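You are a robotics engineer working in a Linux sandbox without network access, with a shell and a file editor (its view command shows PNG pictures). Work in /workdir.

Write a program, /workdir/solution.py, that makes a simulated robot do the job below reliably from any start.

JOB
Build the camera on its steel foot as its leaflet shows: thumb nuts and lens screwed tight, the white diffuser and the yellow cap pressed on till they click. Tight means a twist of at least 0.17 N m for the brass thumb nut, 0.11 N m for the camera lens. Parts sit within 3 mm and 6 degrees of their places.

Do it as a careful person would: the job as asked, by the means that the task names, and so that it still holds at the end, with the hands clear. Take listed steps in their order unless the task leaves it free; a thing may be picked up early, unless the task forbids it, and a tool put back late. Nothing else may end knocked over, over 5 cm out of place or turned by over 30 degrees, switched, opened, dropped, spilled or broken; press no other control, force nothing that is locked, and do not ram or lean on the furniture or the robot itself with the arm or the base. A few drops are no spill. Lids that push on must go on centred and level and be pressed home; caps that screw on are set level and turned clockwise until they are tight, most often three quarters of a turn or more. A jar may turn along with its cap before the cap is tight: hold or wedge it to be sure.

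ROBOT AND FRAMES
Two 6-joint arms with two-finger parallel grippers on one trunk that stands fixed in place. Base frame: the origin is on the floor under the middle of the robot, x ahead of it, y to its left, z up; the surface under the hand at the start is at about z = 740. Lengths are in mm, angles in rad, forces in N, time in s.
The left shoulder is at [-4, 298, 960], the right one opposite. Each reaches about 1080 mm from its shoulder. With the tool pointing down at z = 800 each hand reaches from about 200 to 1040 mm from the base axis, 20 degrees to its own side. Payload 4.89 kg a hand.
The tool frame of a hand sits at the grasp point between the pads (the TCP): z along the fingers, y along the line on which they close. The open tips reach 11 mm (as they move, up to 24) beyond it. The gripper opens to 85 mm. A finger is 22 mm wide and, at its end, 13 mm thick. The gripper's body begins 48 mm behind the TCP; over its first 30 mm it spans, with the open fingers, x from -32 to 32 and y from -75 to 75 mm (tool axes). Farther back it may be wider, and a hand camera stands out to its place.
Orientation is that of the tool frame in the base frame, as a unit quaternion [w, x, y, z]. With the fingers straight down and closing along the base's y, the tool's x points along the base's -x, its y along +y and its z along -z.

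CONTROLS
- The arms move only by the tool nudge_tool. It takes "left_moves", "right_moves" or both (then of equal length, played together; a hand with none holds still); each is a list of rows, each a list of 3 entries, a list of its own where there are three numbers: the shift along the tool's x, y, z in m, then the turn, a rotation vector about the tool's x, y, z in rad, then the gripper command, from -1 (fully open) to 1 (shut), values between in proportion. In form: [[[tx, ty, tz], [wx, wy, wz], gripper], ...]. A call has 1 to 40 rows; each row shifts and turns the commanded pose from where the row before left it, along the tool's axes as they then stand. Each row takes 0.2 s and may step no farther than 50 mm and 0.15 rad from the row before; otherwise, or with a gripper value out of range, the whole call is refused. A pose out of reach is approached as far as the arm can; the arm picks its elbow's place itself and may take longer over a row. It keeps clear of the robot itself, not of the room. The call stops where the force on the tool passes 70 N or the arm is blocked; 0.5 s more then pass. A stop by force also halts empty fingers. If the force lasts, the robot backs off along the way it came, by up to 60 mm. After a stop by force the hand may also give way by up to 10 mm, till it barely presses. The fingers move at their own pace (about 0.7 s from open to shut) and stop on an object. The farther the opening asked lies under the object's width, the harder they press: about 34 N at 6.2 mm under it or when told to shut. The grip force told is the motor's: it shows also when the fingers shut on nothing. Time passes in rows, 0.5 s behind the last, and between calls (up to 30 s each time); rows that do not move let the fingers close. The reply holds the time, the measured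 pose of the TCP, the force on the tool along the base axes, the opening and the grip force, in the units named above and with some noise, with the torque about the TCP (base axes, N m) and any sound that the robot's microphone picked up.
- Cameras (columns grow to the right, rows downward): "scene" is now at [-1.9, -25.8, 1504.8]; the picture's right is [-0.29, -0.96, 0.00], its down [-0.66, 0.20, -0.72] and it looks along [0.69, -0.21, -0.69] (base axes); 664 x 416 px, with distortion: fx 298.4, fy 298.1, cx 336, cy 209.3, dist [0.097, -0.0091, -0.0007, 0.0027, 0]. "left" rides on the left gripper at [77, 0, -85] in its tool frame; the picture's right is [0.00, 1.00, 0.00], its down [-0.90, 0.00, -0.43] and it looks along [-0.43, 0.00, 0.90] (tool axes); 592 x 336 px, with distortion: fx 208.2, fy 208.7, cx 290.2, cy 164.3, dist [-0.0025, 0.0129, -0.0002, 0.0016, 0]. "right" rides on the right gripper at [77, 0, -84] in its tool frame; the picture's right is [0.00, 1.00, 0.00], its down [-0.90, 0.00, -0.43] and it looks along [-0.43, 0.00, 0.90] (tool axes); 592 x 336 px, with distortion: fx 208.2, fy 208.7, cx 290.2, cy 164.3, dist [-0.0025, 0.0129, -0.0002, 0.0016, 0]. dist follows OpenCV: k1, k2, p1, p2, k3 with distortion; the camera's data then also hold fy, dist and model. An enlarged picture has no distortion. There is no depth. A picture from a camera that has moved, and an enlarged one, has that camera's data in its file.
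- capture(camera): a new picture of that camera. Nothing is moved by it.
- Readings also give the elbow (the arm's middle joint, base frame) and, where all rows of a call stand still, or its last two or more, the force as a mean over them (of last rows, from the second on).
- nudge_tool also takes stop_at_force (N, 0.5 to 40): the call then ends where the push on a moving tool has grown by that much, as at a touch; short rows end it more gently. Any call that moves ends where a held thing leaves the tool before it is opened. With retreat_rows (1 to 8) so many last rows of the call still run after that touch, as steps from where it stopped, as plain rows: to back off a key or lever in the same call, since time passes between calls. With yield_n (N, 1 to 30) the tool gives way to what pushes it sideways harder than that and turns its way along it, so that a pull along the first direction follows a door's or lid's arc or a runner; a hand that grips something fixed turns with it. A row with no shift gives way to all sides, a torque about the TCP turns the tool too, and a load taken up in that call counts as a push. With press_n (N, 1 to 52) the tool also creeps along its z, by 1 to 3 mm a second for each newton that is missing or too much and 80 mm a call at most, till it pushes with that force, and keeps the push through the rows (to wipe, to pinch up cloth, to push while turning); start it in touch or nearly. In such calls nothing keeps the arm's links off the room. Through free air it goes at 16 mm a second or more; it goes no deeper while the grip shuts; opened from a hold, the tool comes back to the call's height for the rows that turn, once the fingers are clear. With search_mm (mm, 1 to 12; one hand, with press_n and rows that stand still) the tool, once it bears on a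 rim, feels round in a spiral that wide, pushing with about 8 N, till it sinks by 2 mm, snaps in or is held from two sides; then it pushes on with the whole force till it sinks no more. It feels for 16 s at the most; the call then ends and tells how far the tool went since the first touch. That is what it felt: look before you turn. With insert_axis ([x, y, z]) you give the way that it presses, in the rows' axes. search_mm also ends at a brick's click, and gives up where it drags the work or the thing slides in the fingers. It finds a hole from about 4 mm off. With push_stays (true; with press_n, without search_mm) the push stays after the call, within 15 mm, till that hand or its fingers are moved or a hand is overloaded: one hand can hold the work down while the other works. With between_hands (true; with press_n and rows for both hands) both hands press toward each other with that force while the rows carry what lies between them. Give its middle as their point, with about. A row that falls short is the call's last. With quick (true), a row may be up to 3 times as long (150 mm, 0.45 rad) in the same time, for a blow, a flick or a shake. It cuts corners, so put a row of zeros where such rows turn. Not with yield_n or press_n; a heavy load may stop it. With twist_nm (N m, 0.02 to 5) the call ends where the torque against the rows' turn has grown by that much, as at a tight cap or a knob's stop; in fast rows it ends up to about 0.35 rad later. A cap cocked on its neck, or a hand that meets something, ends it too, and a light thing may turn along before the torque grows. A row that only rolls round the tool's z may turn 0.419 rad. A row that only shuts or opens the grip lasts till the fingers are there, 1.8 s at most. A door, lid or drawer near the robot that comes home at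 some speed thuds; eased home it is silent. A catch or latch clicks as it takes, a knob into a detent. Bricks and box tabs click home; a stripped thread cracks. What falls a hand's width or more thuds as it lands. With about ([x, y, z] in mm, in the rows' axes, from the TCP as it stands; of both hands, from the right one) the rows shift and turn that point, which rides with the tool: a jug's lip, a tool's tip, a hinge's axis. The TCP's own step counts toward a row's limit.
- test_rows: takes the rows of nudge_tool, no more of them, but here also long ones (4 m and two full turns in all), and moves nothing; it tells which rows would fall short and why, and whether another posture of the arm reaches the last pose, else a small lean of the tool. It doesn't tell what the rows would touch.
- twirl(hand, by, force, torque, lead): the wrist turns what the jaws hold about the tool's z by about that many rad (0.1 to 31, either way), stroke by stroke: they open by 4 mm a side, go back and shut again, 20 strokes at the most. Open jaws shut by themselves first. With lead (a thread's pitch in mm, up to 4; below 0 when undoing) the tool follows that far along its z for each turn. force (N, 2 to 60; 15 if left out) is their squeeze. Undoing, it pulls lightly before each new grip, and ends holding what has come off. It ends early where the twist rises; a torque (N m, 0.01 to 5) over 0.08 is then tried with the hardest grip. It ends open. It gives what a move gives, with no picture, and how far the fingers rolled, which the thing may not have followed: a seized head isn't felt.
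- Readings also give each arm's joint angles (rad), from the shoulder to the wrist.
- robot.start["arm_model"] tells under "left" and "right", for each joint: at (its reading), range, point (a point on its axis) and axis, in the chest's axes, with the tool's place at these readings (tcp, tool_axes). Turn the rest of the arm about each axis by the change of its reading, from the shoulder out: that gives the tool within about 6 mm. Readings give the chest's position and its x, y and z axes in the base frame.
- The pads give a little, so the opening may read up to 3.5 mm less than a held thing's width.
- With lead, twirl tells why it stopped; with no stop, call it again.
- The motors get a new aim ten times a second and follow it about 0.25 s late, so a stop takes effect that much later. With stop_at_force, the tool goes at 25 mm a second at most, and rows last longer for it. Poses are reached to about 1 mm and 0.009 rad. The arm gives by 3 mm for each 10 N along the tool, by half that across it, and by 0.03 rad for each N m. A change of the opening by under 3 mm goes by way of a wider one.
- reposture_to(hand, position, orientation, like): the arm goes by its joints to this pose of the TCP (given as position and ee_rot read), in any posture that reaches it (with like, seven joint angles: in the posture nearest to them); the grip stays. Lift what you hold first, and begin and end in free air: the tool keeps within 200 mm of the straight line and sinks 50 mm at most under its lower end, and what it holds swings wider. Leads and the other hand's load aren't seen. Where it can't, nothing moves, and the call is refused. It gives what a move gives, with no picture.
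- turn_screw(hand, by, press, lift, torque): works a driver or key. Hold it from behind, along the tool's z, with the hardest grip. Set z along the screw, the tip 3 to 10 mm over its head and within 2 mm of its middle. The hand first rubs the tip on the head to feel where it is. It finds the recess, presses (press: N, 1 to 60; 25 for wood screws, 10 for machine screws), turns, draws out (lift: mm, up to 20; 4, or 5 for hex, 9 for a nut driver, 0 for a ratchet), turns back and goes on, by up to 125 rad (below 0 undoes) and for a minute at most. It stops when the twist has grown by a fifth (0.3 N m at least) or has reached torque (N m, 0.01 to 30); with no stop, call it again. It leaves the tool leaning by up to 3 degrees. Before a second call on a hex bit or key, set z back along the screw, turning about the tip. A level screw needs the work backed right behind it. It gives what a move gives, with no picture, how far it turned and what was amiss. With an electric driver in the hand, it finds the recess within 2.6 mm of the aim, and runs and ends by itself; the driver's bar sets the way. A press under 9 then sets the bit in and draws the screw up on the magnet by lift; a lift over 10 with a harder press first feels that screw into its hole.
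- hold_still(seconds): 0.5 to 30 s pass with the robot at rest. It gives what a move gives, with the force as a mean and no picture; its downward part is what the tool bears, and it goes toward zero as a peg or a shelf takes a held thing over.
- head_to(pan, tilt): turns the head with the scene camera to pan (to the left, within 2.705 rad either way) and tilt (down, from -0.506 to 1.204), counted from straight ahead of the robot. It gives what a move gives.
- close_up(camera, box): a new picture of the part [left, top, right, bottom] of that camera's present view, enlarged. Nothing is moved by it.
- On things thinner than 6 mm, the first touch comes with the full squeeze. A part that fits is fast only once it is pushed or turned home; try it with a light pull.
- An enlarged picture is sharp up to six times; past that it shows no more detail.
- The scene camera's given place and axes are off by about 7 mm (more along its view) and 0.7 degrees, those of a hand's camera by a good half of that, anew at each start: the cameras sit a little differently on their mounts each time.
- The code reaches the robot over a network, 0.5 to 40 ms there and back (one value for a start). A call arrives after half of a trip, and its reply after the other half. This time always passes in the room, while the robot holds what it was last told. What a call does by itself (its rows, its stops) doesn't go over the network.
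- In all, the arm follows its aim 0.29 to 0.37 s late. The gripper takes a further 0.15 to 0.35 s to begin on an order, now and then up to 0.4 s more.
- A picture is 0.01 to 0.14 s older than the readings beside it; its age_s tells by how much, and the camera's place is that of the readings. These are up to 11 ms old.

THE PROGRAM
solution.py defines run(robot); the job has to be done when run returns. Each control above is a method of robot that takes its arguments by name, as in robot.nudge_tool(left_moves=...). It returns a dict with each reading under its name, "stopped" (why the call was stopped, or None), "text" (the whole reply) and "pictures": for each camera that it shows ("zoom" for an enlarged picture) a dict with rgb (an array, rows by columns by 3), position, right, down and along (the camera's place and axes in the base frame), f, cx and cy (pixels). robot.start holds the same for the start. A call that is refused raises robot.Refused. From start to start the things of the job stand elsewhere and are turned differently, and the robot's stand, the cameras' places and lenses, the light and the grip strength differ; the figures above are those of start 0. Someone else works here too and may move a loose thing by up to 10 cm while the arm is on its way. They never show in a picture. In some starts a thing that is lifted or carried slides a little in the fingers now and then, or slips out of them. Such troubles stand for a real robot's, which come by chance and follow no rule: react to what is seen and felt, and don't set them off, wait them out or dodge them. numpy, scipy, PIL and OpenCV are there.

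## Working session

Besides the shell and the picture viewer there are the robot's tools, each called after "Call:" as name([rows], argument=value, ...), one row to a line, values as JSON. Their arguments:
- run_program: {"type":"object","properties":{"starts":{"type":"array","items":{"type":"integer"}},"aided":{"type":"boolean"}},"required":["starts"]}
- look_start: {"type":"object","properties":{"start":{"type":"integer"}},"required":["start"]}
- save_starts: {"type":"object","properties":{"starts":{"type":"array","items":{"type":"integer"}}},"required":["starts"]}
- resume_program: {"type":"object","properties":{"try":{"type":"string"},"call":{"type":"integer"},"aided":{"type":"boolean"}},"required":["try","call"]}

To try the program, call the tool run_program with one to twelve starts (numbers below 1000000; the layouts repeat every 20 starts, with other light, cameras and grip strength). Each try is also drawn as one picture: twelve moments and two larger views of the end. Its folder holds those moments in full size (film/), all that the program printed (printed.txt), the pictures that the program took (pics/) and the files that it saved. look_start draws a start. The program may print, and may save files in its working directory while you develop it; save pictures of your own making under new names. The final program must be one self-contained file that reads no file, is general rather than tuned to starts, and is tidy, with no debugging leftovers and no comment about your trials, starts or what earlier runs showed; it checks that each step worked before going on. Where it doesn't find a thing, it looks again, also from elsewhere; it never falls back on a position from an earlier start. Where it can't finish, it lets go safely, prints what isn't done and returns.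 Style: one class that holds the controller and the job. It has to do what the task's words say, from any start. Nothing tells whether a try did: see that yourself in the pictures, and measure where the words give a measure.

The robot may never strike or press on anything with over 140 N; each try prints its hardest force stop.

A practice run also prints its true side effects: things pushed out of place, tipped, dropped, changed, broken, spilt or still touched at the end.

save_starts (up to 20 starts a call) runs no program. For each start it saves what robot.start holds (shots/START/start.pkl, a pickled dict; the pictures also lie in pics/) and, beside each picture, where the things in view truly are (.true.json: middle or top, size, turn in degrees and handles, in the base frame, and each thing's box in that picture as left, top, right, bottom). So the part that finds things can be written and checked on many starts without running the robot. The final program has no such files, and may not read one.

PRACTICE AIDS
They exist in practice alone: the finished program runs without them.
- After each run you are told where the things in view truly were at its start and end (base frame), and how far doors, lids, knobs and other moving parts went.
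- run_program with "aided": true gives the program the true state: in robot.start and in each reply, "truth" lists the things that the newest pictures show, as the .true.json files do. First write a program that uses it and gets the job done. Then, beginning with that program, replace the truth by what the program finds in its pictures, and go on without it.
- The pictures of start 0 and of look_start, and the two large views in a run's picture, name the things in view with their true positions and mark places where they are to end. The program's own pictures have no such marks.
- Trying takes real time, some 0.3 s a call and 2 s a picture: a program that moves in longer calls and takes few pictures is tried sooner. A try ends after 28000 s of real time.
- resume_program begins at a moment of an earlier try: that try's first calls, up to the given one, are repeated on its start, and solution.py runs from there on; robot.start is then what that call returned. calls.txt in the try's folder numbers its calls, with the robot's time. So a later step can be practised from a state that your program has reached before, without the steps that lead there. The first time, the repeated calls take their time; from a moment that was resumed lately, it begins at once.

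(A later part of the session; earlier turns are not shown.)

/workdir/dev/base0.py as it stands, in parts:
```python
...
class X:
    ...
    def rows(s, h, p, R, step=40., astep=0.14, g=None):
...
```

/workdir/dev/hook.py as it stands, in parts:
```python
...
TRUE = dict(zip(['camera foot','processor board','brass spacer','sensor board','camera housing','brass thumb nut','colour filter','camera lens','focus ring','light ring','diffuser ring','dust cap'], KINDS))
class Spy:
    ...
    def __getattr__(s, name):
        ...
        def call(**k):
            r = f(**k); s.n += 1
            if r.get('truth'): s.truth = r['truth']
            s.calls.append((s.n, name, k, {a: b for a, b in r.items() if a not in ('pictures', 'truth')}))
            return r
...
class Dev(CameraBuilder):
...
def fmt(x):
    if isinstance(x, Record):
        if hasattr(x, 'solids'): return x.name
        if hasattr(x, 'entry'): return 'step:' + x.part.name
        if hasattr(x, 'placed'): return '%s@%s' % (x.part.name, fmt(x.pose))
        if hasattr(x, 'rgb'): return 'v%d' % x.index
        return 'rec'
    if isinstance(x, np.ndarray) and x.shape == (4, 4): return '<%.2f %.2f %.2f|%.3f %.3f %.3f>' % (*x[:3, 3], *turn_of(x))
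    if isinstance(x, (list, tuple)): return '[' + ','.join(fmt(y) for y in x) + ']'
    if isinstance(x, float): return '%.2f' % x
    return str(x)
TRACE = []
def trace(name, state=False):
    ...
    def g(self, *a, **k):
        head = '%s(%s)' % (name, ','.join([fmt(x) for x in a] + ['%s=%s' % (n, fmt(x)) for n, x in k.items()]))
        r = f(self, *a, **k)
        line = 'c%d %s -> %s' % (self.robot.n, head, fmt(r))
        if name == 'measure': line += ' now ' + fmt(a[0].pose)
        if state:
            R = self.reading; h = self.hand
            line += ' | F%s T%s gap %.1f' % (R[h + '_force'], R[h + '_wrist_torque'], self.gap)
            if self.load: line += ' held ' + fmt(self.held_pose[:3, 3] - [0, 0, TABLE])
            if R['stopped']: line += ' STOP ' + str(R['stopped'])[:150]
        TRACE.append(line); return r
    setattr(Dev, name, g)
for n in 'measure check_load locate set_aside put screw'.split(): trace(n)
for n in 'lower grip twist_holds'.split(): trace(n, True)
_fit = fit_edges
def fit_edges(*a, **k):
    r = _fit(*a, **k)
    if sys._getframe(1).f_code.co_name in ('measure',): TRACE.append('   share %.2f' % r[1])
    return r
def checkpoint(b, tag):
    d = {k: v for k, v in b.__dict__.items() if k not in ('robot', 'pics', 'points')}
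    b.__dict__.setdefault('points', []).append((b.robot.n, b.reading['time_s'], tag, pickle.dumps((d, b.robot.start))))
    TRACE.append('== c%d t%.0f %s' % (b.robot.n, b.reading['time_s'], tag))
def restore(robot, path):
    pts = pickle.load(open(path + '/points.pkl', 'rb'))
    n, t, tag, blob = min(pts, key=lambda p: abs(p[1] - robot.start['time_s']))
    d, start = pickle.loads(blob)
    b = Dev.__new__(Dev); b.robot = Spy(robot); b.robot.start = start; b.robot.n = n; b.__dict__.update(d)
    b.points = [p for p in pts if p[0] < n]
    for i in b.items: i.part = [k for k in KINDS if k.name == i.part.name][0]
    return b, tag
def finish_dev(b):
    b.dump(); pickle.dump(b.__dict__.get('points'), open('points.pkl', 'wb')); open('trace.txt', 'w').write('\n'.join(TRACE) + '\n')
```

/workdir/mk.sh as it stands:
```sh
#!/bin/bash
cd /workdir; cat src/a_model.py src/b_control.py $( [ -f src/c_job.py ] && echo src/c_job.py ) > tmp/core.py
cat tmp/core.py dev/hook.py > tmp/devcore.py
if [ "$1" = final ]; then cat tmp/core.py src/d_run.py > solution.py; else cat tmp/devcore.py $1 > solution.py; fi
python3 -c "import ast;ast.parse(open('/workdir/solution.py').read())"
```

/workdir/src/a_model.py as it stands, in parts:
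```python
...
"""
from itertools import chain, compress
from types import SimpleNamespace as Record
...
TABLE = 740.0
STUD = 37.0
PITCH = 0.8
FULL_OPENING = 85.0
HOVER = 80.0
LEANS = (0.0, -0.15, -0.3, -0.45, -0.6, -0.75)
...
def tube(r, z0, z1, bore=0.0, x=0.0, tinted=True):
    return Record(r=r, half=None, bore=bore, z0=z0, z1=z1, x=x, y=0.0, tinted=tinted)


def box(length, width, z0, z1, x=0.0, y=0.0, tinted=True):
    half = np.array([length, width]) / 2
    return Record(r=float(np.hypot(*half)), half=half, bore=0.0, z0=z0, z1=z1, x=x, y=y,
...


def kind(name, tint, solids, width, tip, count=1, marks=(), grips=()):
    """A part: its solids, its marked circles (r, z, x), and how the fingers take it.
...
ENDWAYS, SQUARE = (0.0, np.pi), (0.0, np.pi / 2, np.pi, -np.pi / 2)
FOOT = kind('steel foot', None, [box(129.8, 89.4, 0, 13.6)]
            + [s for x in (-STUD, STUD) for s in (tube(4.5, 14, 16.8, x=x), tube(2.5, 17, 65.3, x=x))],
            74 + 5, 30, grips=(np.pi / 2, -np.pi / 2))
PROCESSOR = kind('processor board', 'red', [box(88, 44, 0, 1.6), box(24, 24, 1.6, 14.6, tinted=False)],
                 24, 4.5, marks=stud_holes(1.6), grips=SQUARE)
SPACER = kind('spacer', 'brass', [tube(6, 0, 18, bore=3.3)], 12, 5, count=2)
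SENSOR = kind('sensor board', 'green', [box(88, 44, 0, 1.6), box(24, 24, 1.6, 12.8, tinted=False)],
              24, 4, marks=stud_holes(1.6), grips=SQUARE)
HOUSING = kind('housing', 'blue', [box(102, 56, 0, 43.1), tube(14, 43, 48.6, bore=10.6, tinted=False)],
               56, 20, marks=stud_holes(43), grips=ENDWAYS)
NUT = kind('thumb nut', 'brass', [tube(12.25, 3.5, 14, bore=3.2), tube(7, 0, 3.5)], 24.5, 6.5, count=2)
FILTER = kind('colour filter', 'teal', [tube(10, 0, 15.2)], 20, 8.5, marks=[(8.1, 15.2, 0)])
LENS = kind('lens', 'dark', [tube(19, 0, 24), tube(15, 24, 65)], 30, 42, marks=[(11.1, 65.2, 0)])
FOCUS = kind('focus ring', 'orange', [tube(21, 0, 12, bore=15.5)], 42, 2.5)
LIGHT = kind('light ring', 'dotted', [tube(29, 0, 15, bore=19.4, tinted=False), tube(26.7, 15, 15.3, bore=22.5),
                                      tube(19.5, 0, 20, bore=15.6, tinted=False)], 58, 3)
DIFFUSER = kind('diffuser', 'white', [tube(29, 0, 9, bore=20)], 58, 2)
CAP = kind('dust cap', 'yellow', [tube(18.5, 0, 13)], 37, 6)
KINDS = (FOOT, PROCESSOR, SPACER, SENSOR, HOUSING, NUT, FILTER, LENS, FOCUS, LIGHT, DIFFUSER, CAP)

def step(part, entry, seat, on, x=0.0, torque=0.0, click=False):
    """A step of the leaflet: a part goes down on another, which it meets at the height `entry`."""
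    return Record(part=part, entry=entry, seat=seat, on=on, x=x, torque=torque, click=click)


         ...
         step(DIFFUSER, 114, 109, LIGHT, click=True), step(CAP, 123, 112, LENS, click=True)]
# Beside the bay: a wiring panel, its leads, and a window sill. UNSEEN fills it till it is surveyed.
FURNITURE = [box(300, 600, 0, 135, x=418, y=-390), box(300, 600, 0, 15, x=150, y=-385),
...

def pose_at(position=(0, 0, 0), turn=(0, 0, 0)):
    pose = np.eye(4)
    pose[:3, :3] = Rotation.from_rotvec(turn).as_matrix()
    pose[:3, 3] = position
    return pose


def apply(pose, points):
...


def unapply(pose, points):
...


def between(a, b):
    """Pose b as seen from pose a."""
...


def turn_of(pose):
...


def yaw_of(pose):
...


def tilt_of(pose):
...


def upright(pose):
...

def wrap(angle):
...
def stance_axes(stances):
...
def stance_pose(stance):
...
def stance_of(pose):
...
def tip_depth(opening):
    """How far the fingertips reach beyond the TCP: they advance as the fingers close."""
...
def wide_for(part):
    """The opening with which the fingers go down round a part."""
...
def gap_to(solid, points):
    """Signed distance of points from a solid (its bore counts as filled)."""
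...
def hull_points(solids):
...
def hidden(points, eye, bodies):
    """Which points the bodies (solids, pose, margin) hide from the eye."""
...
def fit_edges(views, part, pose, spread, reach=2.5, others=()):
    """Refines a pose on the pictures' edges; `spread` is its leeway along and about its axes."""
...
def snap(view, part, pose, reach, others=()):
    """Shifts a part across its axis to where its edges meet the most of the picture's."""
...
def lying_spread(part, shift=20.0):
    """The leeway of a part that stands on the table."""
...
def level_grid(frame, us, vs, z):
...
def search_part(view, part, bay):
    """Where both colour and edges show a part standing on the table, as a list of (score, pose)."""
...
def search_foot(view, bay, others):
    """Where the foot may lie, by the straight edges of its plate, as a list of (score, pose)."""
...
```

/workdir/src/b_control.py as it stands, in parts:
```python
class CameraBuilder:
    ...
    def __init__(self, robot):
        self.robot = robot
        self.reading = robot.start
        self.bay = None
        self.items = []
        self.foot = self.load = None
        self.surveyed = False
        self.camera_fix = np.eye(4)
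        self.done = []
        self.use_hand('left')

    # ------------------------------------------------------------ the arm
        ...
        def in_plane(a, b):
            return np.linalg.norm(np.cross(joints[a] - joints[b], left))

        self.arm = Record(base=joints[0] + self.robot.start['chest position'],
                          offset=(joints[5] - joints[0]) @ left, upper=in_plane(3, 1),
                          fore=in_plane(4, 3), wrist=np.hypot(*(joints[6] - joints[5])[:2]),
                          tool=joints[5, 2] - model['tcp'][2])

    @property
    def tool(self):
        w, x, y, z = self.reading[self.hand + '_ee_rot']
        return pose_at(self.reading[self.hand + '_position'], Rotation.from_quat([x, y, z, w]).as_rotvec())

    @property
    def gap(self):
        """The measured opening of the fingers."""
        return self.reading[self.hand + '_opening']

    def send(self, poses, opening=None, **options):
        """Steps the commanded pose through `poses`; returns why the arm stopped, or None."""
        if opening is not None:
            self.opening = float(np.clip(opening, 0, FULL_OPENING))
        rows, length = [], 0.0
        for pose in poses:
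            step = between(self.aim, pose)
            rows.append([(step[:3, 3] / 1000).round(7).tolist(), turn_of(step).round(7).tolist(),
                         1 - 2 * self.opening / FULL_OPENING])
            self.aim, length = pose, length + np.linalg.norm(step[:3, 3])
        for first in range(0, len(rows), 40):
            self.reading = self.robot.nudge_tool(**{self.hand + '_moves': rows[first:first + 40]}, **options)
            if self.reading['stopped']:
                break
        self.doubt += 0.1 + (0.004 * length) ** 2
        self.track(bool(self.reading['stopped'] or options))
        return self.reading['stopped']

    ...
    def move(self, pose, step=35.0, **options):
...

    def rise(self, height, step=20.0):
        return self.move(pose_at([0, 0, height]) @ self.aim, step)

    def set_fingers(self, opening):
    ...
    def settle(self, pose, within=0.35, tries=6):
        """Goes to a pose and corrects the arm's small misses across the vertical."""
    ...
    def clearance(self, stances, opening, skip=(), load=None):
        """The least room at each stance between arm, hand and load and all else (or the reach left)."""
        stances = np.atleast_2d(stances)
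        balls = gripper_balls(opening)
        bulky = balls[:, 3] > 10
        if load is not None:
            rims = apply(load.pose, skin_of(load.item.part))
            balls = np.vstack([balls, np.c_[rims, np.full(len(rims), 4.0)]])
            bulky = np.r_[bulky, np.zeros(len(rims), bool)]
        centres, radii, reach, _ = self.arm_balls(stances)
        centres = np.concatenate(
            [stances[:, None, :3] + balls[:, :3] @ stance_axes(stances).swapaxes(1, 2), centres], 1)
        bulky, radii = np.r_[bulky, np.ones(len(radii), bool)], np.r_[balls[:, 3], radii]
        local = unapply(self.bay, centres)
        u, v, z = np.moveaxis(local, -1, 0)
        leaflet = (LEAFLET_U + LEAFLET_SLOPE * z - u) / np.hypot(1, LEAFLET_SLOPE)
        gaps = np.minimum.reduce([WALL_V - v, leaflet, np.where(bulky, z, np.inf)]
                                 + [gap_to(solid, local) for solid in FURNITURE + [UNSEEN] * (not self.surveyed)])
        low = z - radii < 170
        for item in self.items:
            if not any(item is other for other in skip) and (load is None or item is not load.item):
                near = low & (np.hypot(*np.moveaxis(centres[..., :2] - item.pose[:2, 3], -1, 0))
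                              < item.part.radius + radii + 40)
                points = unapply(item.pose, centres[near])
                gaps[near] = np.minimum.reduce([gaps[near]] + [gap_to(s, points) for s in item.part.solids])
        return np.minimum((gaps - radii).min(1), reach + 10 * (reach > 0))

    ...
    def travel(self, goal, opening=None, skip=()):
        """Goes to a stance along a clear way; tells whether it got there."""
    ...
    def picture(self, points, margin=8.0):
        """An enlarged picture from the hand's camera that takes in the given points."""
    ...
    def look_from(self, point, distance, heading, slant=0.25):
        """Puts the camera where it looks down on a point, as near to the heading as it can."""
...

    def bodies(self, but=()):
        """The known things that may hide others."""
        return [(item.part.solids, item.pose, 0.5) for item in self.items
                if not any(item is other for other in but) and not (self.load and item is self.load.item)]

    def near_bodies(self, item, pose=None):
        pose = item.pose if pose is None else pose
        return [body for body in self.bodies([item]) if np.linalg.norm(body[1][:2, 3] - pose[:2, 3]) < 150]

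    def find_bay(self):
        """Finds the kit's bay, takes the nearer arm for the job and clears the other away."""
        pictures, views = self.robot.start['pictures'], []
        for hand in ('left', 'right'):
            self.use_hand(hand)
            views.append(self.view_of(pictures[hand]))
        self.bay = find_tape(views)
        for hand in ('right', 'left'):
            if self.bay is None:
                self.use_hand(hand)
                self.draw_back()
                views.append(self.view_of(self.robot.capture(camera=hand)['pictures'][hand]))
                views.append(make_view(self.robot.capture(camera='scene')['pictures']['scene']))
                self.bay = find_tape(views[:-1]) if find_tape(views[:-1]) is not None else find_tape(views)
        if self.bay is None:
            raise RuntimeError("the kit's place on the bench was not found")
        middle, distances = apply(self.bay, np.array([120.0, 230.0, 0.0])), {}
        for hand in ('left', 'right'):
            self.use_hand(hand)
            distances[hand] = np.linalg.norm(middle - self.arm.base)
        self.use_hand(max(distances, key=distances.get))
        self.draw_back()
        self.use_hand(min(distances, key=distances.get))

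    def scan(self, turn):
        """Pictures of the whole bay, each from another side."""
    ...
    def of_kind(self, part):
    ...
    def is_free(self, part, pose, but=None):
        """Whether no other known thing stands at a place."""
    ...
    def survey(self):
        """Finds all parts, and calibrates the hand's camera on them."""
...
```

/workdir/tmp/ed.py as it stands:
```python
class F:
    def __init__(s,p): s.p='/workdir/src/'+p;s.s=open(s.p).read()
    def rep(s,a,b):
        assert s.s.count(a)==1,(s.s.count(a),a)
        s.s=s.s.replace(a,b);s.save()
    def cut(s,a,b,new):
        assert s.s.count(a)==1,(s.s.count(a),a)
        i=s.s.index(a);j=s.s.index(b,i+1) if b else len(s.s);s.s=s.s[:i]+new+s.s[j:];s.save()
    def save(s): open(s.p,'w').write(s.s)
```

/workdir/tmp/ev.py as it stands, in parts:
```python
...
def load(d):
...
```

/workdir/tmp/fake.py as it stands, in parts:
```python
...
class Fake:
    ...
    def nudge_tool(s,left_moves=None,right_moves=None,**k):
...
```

View /workdir/runs/007_start11/film.png

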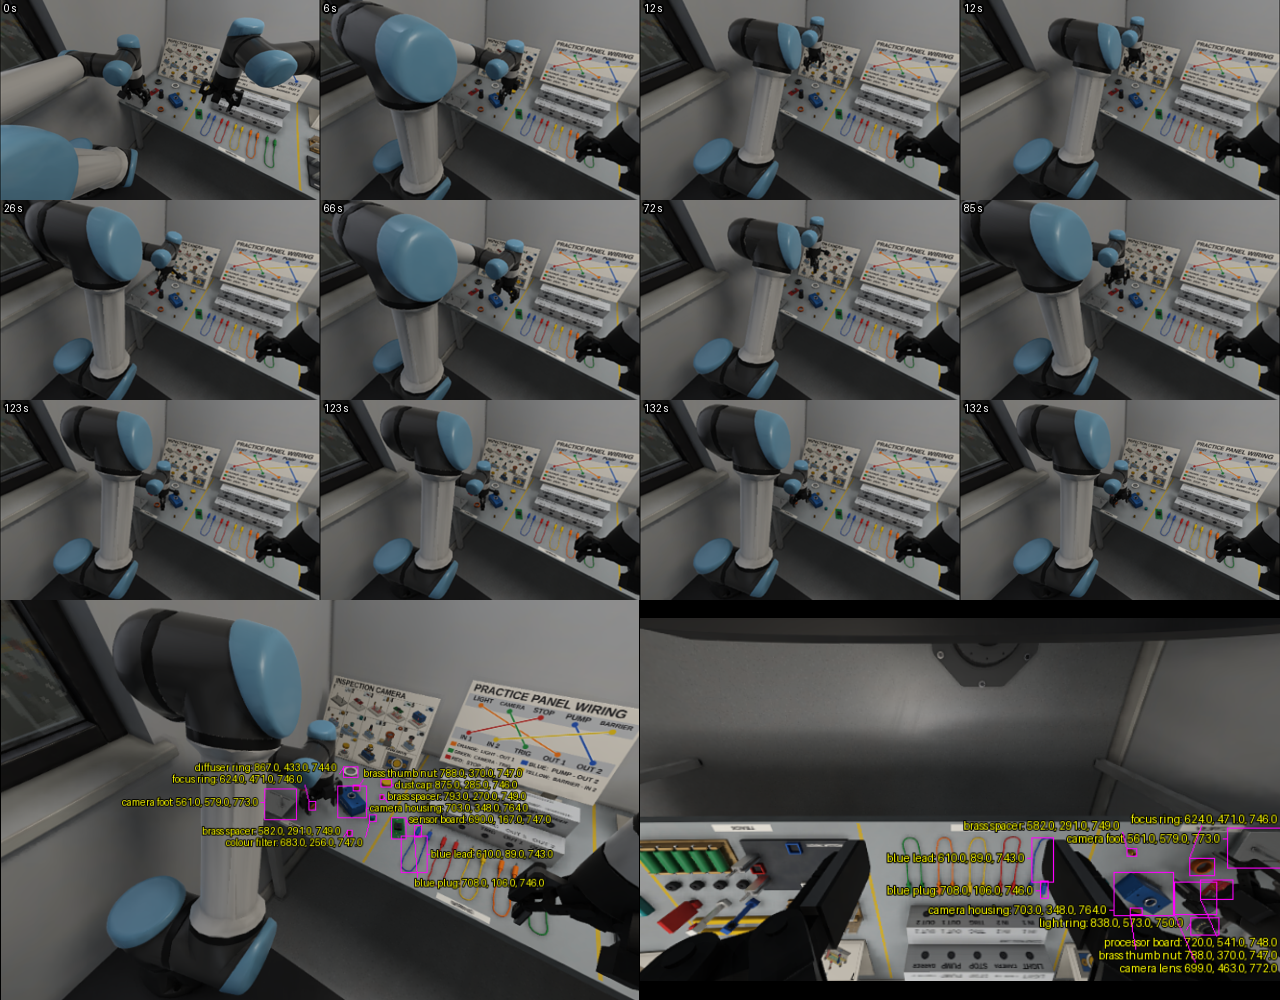

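```bash
cd /workdir/tmp && cp -r ../src ../src_v1 && python3 - <<'E'
from ed import F
a=F('a_model.py')
a.cut("FOOT = kind('steel foot'","PROCESSOR = kind(","""FOOT = kind('steel foot', None, [box(129.8, 89.4, 0, 13.6)]
            + [s for x in (-STUD, STUD) for s in (tube(4.5, 14, 16.8, x=x), tube(2.5, 17, 65.3, x=x))],
            89.4, 0, grips=ENDWAYS)
POST = kind("foot's stud", None, [tube(2.5, 17, 65.3)], 5, 24)
""")
a.rep("20, 8.5, marks","20, 7.5, marks")
a.rep("[tube(18.5, 0, 13)], 37, 6)","[tube(18.5, 0, 13)], 37, 4)")
a.cut("def step(part","# Beside the bay",'''def step(part, on, entry, seat, rest=None, x=0.0, torque=0.0, click=False):
    """A step of the leaflet: a part goes down on another.

    Its underside meets the other at the height `entry`, sinks freely to `rest`,
    and is screwed or pressed on to `seat`.
    """
    return Record(part=part, on=on, entry=entry, seat=seat, rest=rest or seat, x=x, torque=torque, click=click)


STEPS = [step(PROCESSOR, FOOT, 65.3, 17),
         step(SPACER, FOOT, 65.3, 18.6, x=-STUD),
         step(SPACER, FOOT, 65.3, 18.6, x=STUD),
         step(SENSOR, FOOT, 65.3, 36.6),
         step(HOUSING, FOOT, 26, 14),
         step(NUT, FOOT, 65.3, 57, rest=62, x=-STUD, torque=0.17),
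         step(NUT, FOOT, 65.3, 57, rest=62, x=STUD, torque=0.17),
         step(FILTER, HOUSING, 62.8, 57),
         step(LENS, HOUSING, 62.8, 57, rest=59.6, torque=0.11),
         step(FOCUS, LENS, 122, 81),
         step(LIGHT, LENS, 122, 93),
         step(DIFFUSER, LIGHT, 113, 108, rest=109, click=True),
         step(CAP, LENS, 122, 116.3, rest=117.5, click=True)]
''')
b=F('b_control.py')
b.rep("""        self.done = []
""","""        self.done = []
        self.sounds = []
""")
b.rep("""            self.reading = self.robot.nudge_tool(**{self.hand + '_moves': rows[first:first + 40]}, **options)
            if self.reading['stopped']:""","""            self.reading = self.robot.nudge_tool(**{self.hand + '_moves': rows[first:first + 40]}, **options)
            self.sounds += re.findall('snap|click|pop', str(self.reading.get('heard')))
            if self.reading['stopped']:""")
a.rep("from itertools import","import re\nfrom itertools import")
b.rep("""    def send(self, poses,""","""    @property
    def push(self):
        \"\"\"The force on the tool.\"\"\"
        return np.array(self.reading[self.hand + '_force'])

    def send(self, poses,""")
b.rep("""    def rise(self, height, step=20.0):
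        return self.move(pose_at([0, 0, height]) @ self.aim, step)
""","""    def rise(self, height, step=20.0, **options):
        return self.move(pose_at([0, 0, height]) @ self.aim, step, **options)

    def lower(self, depth, step, force=6.0):
        \"\"\"Goes straight down by `depth` or till a touch; tells whether it touched.\"\"\"
        return bool(self.rise(-depth, step, stop_at_force=force))

    def ease(self):
        \"\"\"Gives way to what pushes on the hand.\"\"\"
        for _ in range(3):
            if np.linalg.norm(self.push) > 3:
                self.move(pose_at(self.push * [0.1, 0.1, 0.25]) @ self.aim)
""")
b.cut("    def bodies(self","    def near_bodies",'''    def bodies(self, but=()):
        """The known things that may hide others."""
        return [(item.part.solids, self.held_pose if self.load and item is self.load.item else item.pose, 0.5)
                for item in self.items if not any(item is other for other in but)]

''')
b.cut("    def near_bodies","    def find_bay",'''    def near_bodies(self, item):
        return [body for body in self.bodies([item]) if np.linalg.norm(body[1][:2, 3] - item.pose[:2, 3]) < 150]

''')
E
cat > ../src/c_job.py <<'E'

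    # ------------------------------------------------------------ keeping track of loose parts

    def loose(self, part):
        return [item for item in self.of_kind(part)
                if not item.placed and not (self.load and item is self.load.item)]

    def notice(self, view, missing=None):
        """Enters the loose parts that a view shows in new places; returns all that it shows."""
        shown, stack = [], [(item.part.solids, item.pose, 2.0) for item in self.stacked()]
        for part in KINDS[1:]:
            for score, pose in search_part(view, part, self.bay) if self.loose(part) else []:
                others = [item for item in self.loose(part) if not among(item, shown)]
                if not others or hidden(pose[None, :3, 3] + [0, 0, part.height / 2], view.pose[:3, 3], stack)[0]:
                    continue
                item = min(others, key=lambda item: np.linalg.norm(item.pose[:3, 3] - pose[:3, 3]))
                if np.linalg.norm(item.pose[:3, 3] - pose[:3, 3]) < 5 and score > 0.3 and item is not missing:
                    shown.append(item)
                    continue
                item = missing if among(missing, others) else item
                if score > 0.42 and self.is_free(part, pose, item):
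                    item.pose = pose
                    shown.append(item)
        return shown

    def search_views(self, point):
        """Wide pictures, first round a point and then all over the bay."""
        for turn in (0.0, 1.6):
            if self.look_from(point, 290, stance_of(self.aim)[3] + turn):
                yield self.picture(point + hull_points([tube(150, 0, 0)]), 0)
        yield from chain(self.scan(0.6), self.scan(-1.0))

    def locate(self, item):
        """Looks for a part that is not where it was."""
        for view in self.search_views(item.pose[:3, 3]):
            if among(item, self.notice(view, item)):
                return
        raise RuntimeError(f'the {item.part.name} is lost')

    def close_view(self, part, pose, margin=8.0):
        return self.picture(apply(pose, hull_points(part.solids)), margin)

    def views_round(self, part, pose):
        """Close pictures of a part from three sides."""
        middle = pose[:3, 3] + [0, 0, part.height / 2]
        return [self.close_view(part, pose, 12) for turn in (0.9, 2.6, -1.6)
                if self.look_from(middle, 175, yaw_of(pose) + turn, 0.45)]

    def measure(self, item, view):
        """Refines a standing part's pose on a close picture; tells whether that shows it."""
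        others = self.near_bodies(item)
        pose = snap(view, item.part, item.pose, 3.0, others)
        pose, share = fit_edges([view], item.part, pose, lying_spread(item.part), 1.2, others)
        if share > 0.45:
            item.pose = pose
        return share > 0.45

    # ------------------------------------------------------------ keeping track of the camera

    def stacked(self):
        return [item for item in self.items if item.placed]

    def stack(self):
        """The foot with all that is on it, as one part."""
        solids, marks = [], []
        for item in self.stacked():
            x, _, z = unapply(self.foot.pose, item.pose[:3, 3])
            solids += [Record(**{**vars(s), 'x': s.x + x, 'z0': s.z0 + z, 'z1': s.z1 + z}) for s in item.part.solids]
            marks += [(r, height + z, along + x) for r, height, along in item.part.marks]
        return kind('camera', None, solids, FOOT.width, 0, marks=marks, grips=ENDWAYS)

    def measure_stack(self, views, start=None, ignored=0.0):
        """Follows the foot where it has shifted by more than `ignored`; tells whether the views show it."""
        before = self.foot.pose
        pose, share = fit_edges(views, self.stack(), before if start is None else start, lying_spread(FOOT),
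                                2.5, self.bodies(self.stacked()))
        studs = np.array([(-STUD, 0, 0), (STUD, 0, 0)])
        if share > 0.45 and np.linalg.norm(apply(pose, studs) - apply(before, studs), axis=1).max() > ignored:
            for item in self.stacked():
                item.pose = pose @ between(before, item.pose)
        return share > 0.45

    def locate_stack(self):
        """Measures the foot from several sides, after a search if it is not where it was."""
        if self.measure_stack(self.views_round(self.stack(), self.foot.pose)):
            return
        for view in self.search_views(self.foot.pose[:3, 3]):
            self.notice(view)
            for _, pose in search_foot(view, self.bay, self.bodies(self.stacked())):
                if abs(wrap(yaw_of(pose) - yaw_of(self.foot.pose))) > np.pi / 2:
                    pose = pose @ pose_at(turn=[0, 0, np.pi])
                if self.measure_stack([view], pose) \
                        and self.measure_stack(self.views_round(self.stack(), self.foot.pose)):
                    return
        raise RuntimeError('the steel foot is lost')

    def seat_of(self, step):
        """The pose that a step's part is to have."""
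        pose = self.of_kind(step.on)[0].pose @ pose_at([step.x, 0, 0])
        return pose_at([*pose[:2, 3], TABLE + step.seat], [0, 0, yaw_of(self.foot.pose)])

    def top(self):
        """How high the camera stands so far."""
        return max(item.pose[2, 3] + item.part.height for item in self.stacked()) - TABLE

    # ------------------------------------------------------------ picking

    def grasps(self, part, pose, leans):
        """Stances in which the fingers close on a standing part."""
        turns = part.grips or np.linspace(-np.pi, np.pi, 36, endpoint=False)
        headings, leans = (g.ravel() for g in np.meshgrid(yaw_of(pose) + np.array(turns), leans))
        stances = np.c_[np.zeros((len(leans), 3)), headings, leans]
        corner = np.clip(25 * leans, -7, 7)
        touch = np.c_[corner, 0 * corner, np.full(len(leans), tip_depth(part.width))]
        stances[:, :3] = pose[:3, 3] - np.einsum('nij,nj->ni', stance_axes(stances), touch)
        stances[:, 2] += part.tip + (11 - abs(corner)) * abs(np.sin(leans))
        return stances

    def grasp_like(self, part, pose, stance):
        """The grasp that is nearest to a stance in heading and has its lean."""
        stances = self.grasps(part, pose if part.grips else pose_at(pose[:3, 3], [0, 0, stance[3]]), [stance[4]])
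        return stances[abs(wrap(stances[:, 3] - stance[3])).argmin()]

    def room_above(self, stances, opening, height, skip=()):
        """The least clearance on the way straight down to each stance."""
        return np.minimum.reduce([self.clearance(stances + [0, 0, z, 0, 0], opening, skip)
                                  for z in np.linspace(0, height, 5)])

    def choose_grasp(self, item):
        """The best stance for taking a part, and whether the part can be fitted in that grasp."""
        part = item.part
        stances = self.grasps(part, item.pose, LEANS)
        room = self.room_above(stances, wide_for(part), HOVER - part.tip, [item])
        direct = (stances[:, 4] == 0) & (abs(np.sin(stances[:, 3] - yaw_of(item.pose))) * len(part.grips) < 0.5)
        cost = (0.1 * abs(wrap(stances[:, 3] - stance_of(self.aim)[3])) + 4 * abs(stances[:, 4])
                + 2.0 * ~direct + 0.25 * np.maximum(12 - room, 0))
        cost[room < 1] = np.inf
        if cost.min() == np.inf:
            raise RuntimeError(f'the hand has no room at the {part.name}')
        return stances[cost.argmin()], direct[cost.argmin()]

    def holds(self):
        return self.load is not None and -4.0 < self.gap - self.load.item.part.width < 2.5

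    @property
    def held_pose(self):
        return self.tool @ self.load.pose

    @property
    def held_height(self):
        return self.held_pose[2, 3] - TABLE

    def take(self, item):
        """Picks up a loose part; tells whether it can be fitted in that grasp."""
        part, hover = item.part, [0, 0, HOVER - item.part.tip, 0, 0]
        for _ in range(8):
            stance, direct = self.choose_grasp(item)
            if not self.travel(stance + hover, wide_for(part)):
                self.rise(30)
                continue
            before = item.pose
            self.notice(self.picture(item.pose[:3, 3] + hull_points([tube(95, 0, 0)]), 0))
            if np.linalg.norm(item.pose[:3, 3] - before[:3, 3]) > 8:
                continue
            if not self.measure(item, self.close_view(part, item.pose)):
                self.locate(item)
                continue
            stance = self.grasp_like(part, item.pose, stance)
            if self.room_above(stance[None], wide_for(part), hover[2], [item])[0] > 0 and self.grip(item, stance):
                return direct
        raise RuntimeError(f'the {part.name} could not be picked up')

    def grip(self, item, stance):
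        """Goes down round a part and shuts the fingers; tells whether they hold it."""
        part, above = item.part, self.aim
        self.move(stance_pose(stance + [0, 0, part.height - part.tip + 10, 0, 0]), 12)
        if not self.move(stance_pose(stance), 3, stop_at_force=5):
            self.settle(stance_pose(stance), 0.6, 3)
            self.set_fingers(0)
            turn = (yaw_of(item.pose) - stance_of(self.tool)[3]) / (np.pi / 2) if part.grips else 0
            pose = pose_at(item.pose[:3, 3], [0, 0, stance_of(self.tool)[3] + round(turn) * np.pi / 2])
            self.load = Record(item=item, pose=between(self.tool, pose))
            self.load.pose[1, 3] = 0
            if self.holds():
                return True
            self.load = None
            self.set_fingers(wide_for(part))
        self.move(above, 12)
        return False

    def carry(self, stance):
        """Takes the load to a stance; tells whether it is still in the fingers."""
        for _ in range(3):
            if not self.holds() or self.travel(stance):
                return self.holds()
            self.rise(20)
        raise RuntimeError(f'there is no clear way for the {self.load.item.part.name}')

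    def let_go(self, height):
        """Opens the fingers a little and draws them up, till the TCP is `height` over the table."""
        item = self.load.item
        item.pose, self.load = upright(self.held_pose), None
        self.set_fingers(item.part.width + 9)
        self.rise(TABLE + height - self.aim[2, 3], 10)

    def holding_stances(self, pose, turns):
        """Stances that put the load at a pose, turned about its axis by each of `turns`."""
        return np.array([stance_of(pose @ pose_at(turn=[0, 0, turn]) @ np.linalg.inv(self.load.pose))
                         for turn in turns])

    def free_spot(self):
        """A stance that stands the load on the table where the upright hand can take it."""
        item, start = self.load.item, self.held_pose
        part, choices = item.part, []
        turns = np.linspace(-np.pi, np.pi, 18, endpoint=False)
        spots = level_grid(self.bay, np.arange(55.0, 350, 25), np.arange(30.0, 400, 25), 0).reshape(-1, 3)
        for spot in sorted(spots, key=lambda spot: np.linalg.norm(spot - start[:3, 3])):
            free = min(gap_to(other.part.solids[0], unapply(other.pose, spot + [0, 0, 1]))
                       for other in self.items if other is not item) - part.radius
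            if free > 10:
                stances = self.holding_stances(pose_at(spot), turns)
                room = self.room_above(stances, wide_for(part), 60)
                for index in np.flatnonzero(room > 6):
                    again = self.grasps(part, pose_at(spot, [0, 0, turns[index]]), [0.0])
                    again = again[::2] if len(again) == 4 else again[::3]
                    least = min(room[index], self.room_above(again, wide_for(part), HOVER).max(), 2 * free, 25)
                    choices.append((0.02 * np.linalg.norm(spot - start[:3, 3]) - least, stances[index]))
            if choices and min(cost for cost, _ in choices) < -18:
                break
        if not choices:
            raise RuntimeError(f'there is no free spot for the {part.name}')
        return min(choices, key=lambda choice: choice[0])[1]

    def set_aside(self):
        """Stands the load on a free spot, or looks for it if it has slipped out."""
        item = self.load.item
        if self.holds() and self.carry(self.free_spot() + [0, 0, 14, 0, 0]):
            self.lower(26, 1.0, 3)
            self.let_go(HOVER + 25)
            item.pose[2, 3] = TABLE
        else:
            print(f'The {item.part.name} slipped out of the fingers.')
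            item.pose, self.load = pose_at([*self.held_pose[:2, 3], TABLE]), None
            self.rise(max(TABLE + HOVER + 25 - self.aim[2, 3], 20))
            self.set_fingers(FULL_OPENING)
            self.locate(item)

    # ------------------------------------------------------------ making room for the work

    def working_room(self, pose):
        """The least room that the upright hand has over the foot, were that at a pose."""
        places = apply(pose, np.array([(-STUD, 0, 65.0), (0, 0, 45.0), (STUD, 0, 65.0)]))
        stances = np.array([[*place, heading, 0] for place in places
                            for heading in np.linspace(-np.pi, np.pi, 12, endpoint=False)])
        return np.sort(self.clearance(stances, 33, self.items).reshape(3, -1))[:, 2].min()

    def draw_foot(self):
        """Slides the bare foot by a stud to where the arm has room over it, clearing its way first."""
        start = self.foot.pose[:3, 3]
        spots = level_grid(self.bay, np.arange(80.0, 320, 10), np.arange(60.0, 400, 10), 0).reshape(-1, 3)
        for spot in sorted(spots, key=lambda spot: np.linalg.norm(spot - start)):
            way = spot - start
            along = [0, 0, np.arctan2(way[1], way[0])]
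            if min(self.working_room(pose_at(spot, turn)) for turn in (along, turn_of(self.foot.pose))) > 12:
                break
        else:
            raise RuntimeError('the arm has no room to work on the bench')
        lane = Record(part=kind('lane', None, [box(np.linalg.norm(way) + 170, 165, 0, 1)], 0, 0),
                      pose=pose_at(start + way / 2, along), placed=False)
        blocking = [item for item in self.items if not item.placed
                    and gap_to(lane.part.solids[0], unapply(lane.pose, item.pose[:3, 3])) < item.part.radius]
        self.items.append(lane)
        for item in blocking:
            self.take(item)
            self.set_aside()
        self.items.pop()
        if blocking:
            return
        studs = [self.foot.pose @ pose_at([x, 0, 0]) for x in (-STUD, STUD)]
        post = Record(part=POST, pose=max(studs, key=lambda pose: pose[:3, 3] @ way))
        stance, _ = self.choose_grasp(post)
        if self.travel(stance + [0, 0, HOVER - POST.tip, 0, 0], wide_for(POST)) and self.grip(post, stance):
            self.move(pose_at(way) @ self.aim, 4, stop_at_force=25)
            self.ease()
            self.let_go(HOVER + 40)
            heading = post.pose[:3, 3] - start - 0.7 * way
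            self.foot.pose = pose_at(post.pose[:3, 3], [0, 0, np.arctan2(heading[1], heading[0])]) \
                @ pose_at([-STUD, 0, 0])
            self.foot.pose[2, 3] = TABLE
        self.locate_stack()

    # ------------------------------------------------------------ building

    def choose_turn(self, step):
        """How to turn the load on its seat so that the hand has most room."""
        part = step.part
        turns = np.array(ENDWAYS) if part.grips else np.linspace(-np.pi, np.pi, 36, endpoint=False)
        stances = self.holding_stances(self.seat_of(step), turns)
        height = self.top() + 15 - step.seat
        far = self.room_above(stances, part.width + 9, height, self.stacked())
        near = self.room_above(stances, part.width + 9, height)
        cost = (0.3 * abs(wrap(stances[:, 3] - stance_of(self.aim)[3]))
                - np.minimum(near, 8) - 0.3 * np.minimum(far, 25))
        return turns[cost.argmin()]

    def check_load(self):
        """Measures how the load sits in the fingers, where it may have slid; tells whether it shows."""
        part = self.load.item.part
        view = self.close_view(part, self.held_pose, 16)
        start = view.tool @ self.load.pose
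        pose, share = fit_edges([view], part, start, np.array([1, 1, 0, 0, 0, 0]), 1.2)
        if share < 0.65:
            tries = [view.tool @ pose_at([0, 0, sink], [0, turn, 0]) @ self.load.pose
                     for sink in (0, 2.5, 5, 8) for turn in (-0.2, 0, 0.2)]
            pose, share = max((fit_edges([view], part, snap(view, part, pose, 4),
                                         np.array([2, 0.3, 2, 0, 0.1, 0]), 1.5) for pose in tries),
                              key=lambda result: result[1])
        if share > 0.6:
            self.load.pose = between(view.tool, pose)
        return share > 0.6

    def feed(self, step):
        """Lowers the load from just over the part that takes it; tells whether it gets to its rest."""
        if self.lower(8.5, 0.7) and self.holds() and self.held_height > step.entry - 1.7:
            self.send([self.aim] * 3, press_n=9, search_mm=3.5, insert_axis=(-self.aim[2, :3]).tolist())
            self.ease()
        for force in (6, 8, 11, 14):
            left = self.held_height - step.rest
            if not self.holds() or self.held_height > step.entry - 1.7:
                break
            if left < 8 or not self.lower(left - 4, 3, force):
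                self.lower(self.held_height - step.rest + 9, 0.7, force)
            if self.held_height - step.rest < 1.3:
                return self.holds()
            self.ease()
        return False

    def put(self, step):
        """Carries the load over its seat and lowers it till it rests; tells whether it does."""
        for _ in range(3):
            turn = self.choose_turn(step)
            stance = self.holding_stances(self.seat_of(step), [turn])[0]
            if not (self.carry(stance + [0, 0, self.top() + 14 - step.seat, 0, 0]) and self.check_load()):
                return False
            if not self.measure_stack([self.close_view(self.stack(), self.foot.pose, 0)], ignored=1.0):
                self.locate_stack()
                continue
            goal = self.seat_of(step) @ pose_at([0, 0, -step.seat], [0, 0, turn]) @ np.linalg.inv(self.load.pose)
            if self.top() - step.entry > 5:
                self.settle(pose_at([0, 0, self.top() + 3]) @ goal, 1.0, 2)
                self.lower(self.held_height - step.entry - 3, 3)
            if self.held_height < step.entry + 20 and self.holds():
                self.settle(pose_at([0, 0, step.entry + 2.5]) @ goal)
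                if self.feed(step):
                    return True
            if not self.holds():
                return False
            self.lift_off()
        return False

    def lift_off(self):
        """Draws the load straight up off the camera, without pulling hard."""
        for _ in range(4):
            self.ease()
            if not self.rise(self.top() + 8 - self.held_height, 2, stop_at_force=7) or not self.holds():
                return
        raise RuntimeError(f'the {self.load.item.part.name} is stuck')

    def twist_holds(self, torque):
        """Shuts the fingers and turns on in small steps; tells whether the twist gets to `torque`."""
        self.set_fingers(0)
        twists = [0.0]
        while len(twists) < 15 and min(twists[-2:]) < torque:
            self.send([self.aim @ pose_at(turn=[0, 0, 0.02])])
            twists.append(self.reading[self.hand + '_wrist_torque'][2])
        return min(twists[-2:]) >= torque

    def centre_on(self, step, height):
        """Puts the open fingers upright round a step's part."""
        pose = pose_at([0, 0, height - step.seat]) @ self.seat_of(step)
        self.settle(stance_pose(self.grasp_like(step.part, pose, np.r_[stance_of(self.aim)[:4], 0])), 0.5, 3)
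        self.load.pose = between(self.tool, pose)

    def screw(self, step):
        """Turns the part in the fingers down its thread; tells whether it got tight."""
        height = step.rest
        if np.hypot(*self.load.pose[:2, 3]) > 1 or abs(stance_of(self.tool)[4]) > 0.02:
            self.set_fingers(step.part.width + 9)
            self.centre_on(step, height)
        for _ in range(6):
            self.reading = self.robot.twirl(hand=self.hand, by=14.0, force=15, torque=step.torque + 0.08, lead=PITCH)
            stopped, self.aim, self.opening = self.reading['stopped'], self.tool, self.gap
            height = max(height - self.reading['fingers rolled'] * PITCH / (2 * np.pi), step.seat)
            self.centre_on(step, height)
            if stopped and self.twist_holds(step.torque + 0.07):
                return True
        return False

    def clicked(self):
        return self.sounds[-1:] in (['snap'], ['click'])

    def press(self, step):
        """Pushes the part in the fingers on till it clicks, but not so hard that they slide."""
        for force in (10, 13, 16):
            if not self.clicked():
                self.lower(9, 0.5, force)

    def press_home(self, item):
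        """Presses a ring or a cap down with the fingertips."""
        top = item.part.solids[0]
        opening = 2 * top.bore + 3 if top.bore else 12
        stance = np.r_[item.pose[:3, 3] + [0, 0, top.z1 + tip_depth(opening) + 5], stance_of(self.aim)[3], 0]
        self.set_fingers(opening)
        self.settle(stance_pose(np.r_[stance[:2], self.aim[2, 3], stance[3:]]), 0.6, 3)
        self.move(stance_pose(stance), 5, stop_at_force=8)
        self.lower(20, 0.7, 24)
        self.rise(TABLE + self.top() + 40 - self.aim[2, 3], 10)

    def inspect(self, item, step):
        """Looks at a part that has been let go; tells whether it sits in its place."""
        part = item.part
        self.measure_stack([self.close_view(self.stack(), self.foot.pose, 0)], ignored=0.5)
        seat, others = self.seat_of(step), self.near_bodies(item)
        pose, share = fit_edges([self.close_view(part, seat, 14)], part, seat, lying_spread(part), 1.5, others)
        if share < 0.5 or np.linalg.norm(pose[:3, 3] - seat[:3, 3]) > 1.5:
            item.pose = seat
            views = self.views_round(part, seat)
            self.measure_stack(views)
            seat, spread = self.seat_of(step), np.array([2, 2, 2, 0.05, 0.05, 0.05 * bool(part.grips)])
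            pose, share = max((fit_edges(views, part, pose_at([0, 0, height - step.seat]) @ seat, spread, 2.5, others)
                               for height in np.linspace(step.seat, step.entry, 2 + int(step.entry - step.seat) // 4)),
                              key=lambda result: result[1])
        item.pose = upright(pose)
        return share > 0.45 and np.linalg.norm(pose[:3, 3] - seat[:3, 3]) < 2.2 and tilt_of(pose) < 0.06

    def do(self, step):
        """Carries out a step of the leaflet, trying again where it goes wrong."""
        item = self.loose(step.part)[0]
        for _ in range(10):
            direct = self.take(item)
            if item.pose[2, 3] > TABLE + 5:
                self.lift_off()
            self.sounds = []
            if not (direct and self.put(step)):
                self.set_aside()
                continue
            if step.torque and not self.screw(step):
                raise RuntimeError(f'the {item.part.name} does not get tight')
            if step.click:
                self.press(step)
            self.let_go(max(self.top(), step.seat + item.part.height) + 40)
            if step.click and not self.clicked():
                self.press_home(item)
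                if not self.clicked():
                    raise RuntimeError(f'the {item.part.name} does not click')
            item.placed = self.inspect(item, step)
            if item.placed:
                return
        raise RuntimeError(f'the {item.part.name} does not go into its place')

    def prepare(self):
        self.find_bay()
        self.survey()
        self.locate_stack()
        for _ in range(6):
            if self.working_room(self.foot.pose) > 4:
                return
            self.draw_foot()
        raise RuntimeError('the steel foot lies where the arm has no room')
E
python3 - <<'E'
from ed import F
a=F('a_model.py')
a.rep("""def pose_at(position""","""def among(thing, things):
    return any(thing is other for other in things)


def pose_at(position""")
b=F('b_control.py')
b.rep("if not any(item is other for other in skip) and","if not among(item, skip) and")
b.rep("if not any(item is other for other in but)]","if not among(item, but)]")
E
cd .. && python3 - <<'E'
s=open('dev/hook.py').read()
s=s.replace("for n in 'measure check_load locate set_aside put screw'.split(): trace(n)\nfor n in 'lower grip twist_holds'.split(): trace(n, True)",
"for n in 'measure locate locate_stack set_aside put screw inspect draw_foot press_home lift_off'.split(): trace(n)\nfor n in 'lower grip twist_holds feed check_load carry'.split(): trace(n, True)")
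s=s.replace("""    if sys._getframe(1).f_code.co_name in ('measure',): TRACE.append('   share %.2f' % r[1])""",
"""    name = sys._getframe(1).f_code.co_name
    if name in ('measure', 'measure_stack', 'check_load', 'inspect'):
        d = between(a[2], r[0]); TRACE.append('   %s %s share %.2f moved %.2f %.2f %.2f yaw %.3f' % (name, fmt(a[0]), r[1], *d[:3, 3], yaw_of(d)))""")
s=s.replace("""        if R['stopped']""","""        if R['stopped']""")
s=s.replace("""            if R['stopped']: line += ' STOP ' + str(R['stopped'])[:150]""","""            if R.get('heard'): line += ' HEARD %s' % R['heard']
            if R['stopped']: line += ' STOP' + ('' if 'force on the tool changed' in R['stopped'] else ' ' + R['stopped'][:150])
            if name == 'check_load' and self.robot.truth and self.load:
                line += ' TRUE ' + str([(t['centre'], t['tilt']) for t in self.robot.truth if TRUE.get(t['name']) is self.load.item.part and t['centre'][2] > 790])""")
s=s.replace("""            s.calls.append((s.n""","""            if k.get('search_mm') or name == 'twirl' or r.get('heard'): TRACE.append('c%d %s %s' % (s.n, name, r['text'].split('head pan')[1][22:].replace('\\n', '|')[:300]))
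            s.calls.append((s.n""")
s=s.replace("'<%.2f %.2f %.2f|%.3f %.3f %.3f>' % (*x[:3, 3], *turn_of(x))","'<%.1f %.1f %.1f>' % tuple(x[:3, 3])")
s=s.replace("line += ' | F%s T%s gap %.1f' % (R[h + '_force'], R[h + '_wrist_torque'], self.gap)","line += ' F%s gap %.1f' % (R[h + '_force'], self.gap) + (' T%s' % R[h + '_wrist_torque'] if name == 'twist_holds' else '')")
s=s.replace("        if name == 'measure': line += ' now ' + fmt(a[0].pose)\n","")
open('dev/hook.py','w').write(s)
E
cat > dev/r_job.py <<'E'
RESUME = '/workdir/runs/010_start13'
LAST = 13
def run(robot):
    if robot.start['time_s'] > 1: b, first = restore(robot, RESUME)
    else: b, first = Dev(robot), None
    try:
        if first is None:
            b.prepare(); first = 0
            TRACE.append('fix %s bay %s' % (fmt(b.camera_fix), fmt(b.bay)))
        for i in range(first, LAST):
            checkpoint(b, i); b.do(STEPS[i])
        checkpoint(b, LAST); b.rise(60); print('all done')
    except Exception:
        print(traceback.format_exc()[-500:]); TRACE.append(traceback.format_exc())
    finish_dev(b)
E
./mk.sh dev/r_job.py && python3 -m pyflakes solution.py 2>/dev/null | head
```

```text
(no output)
```

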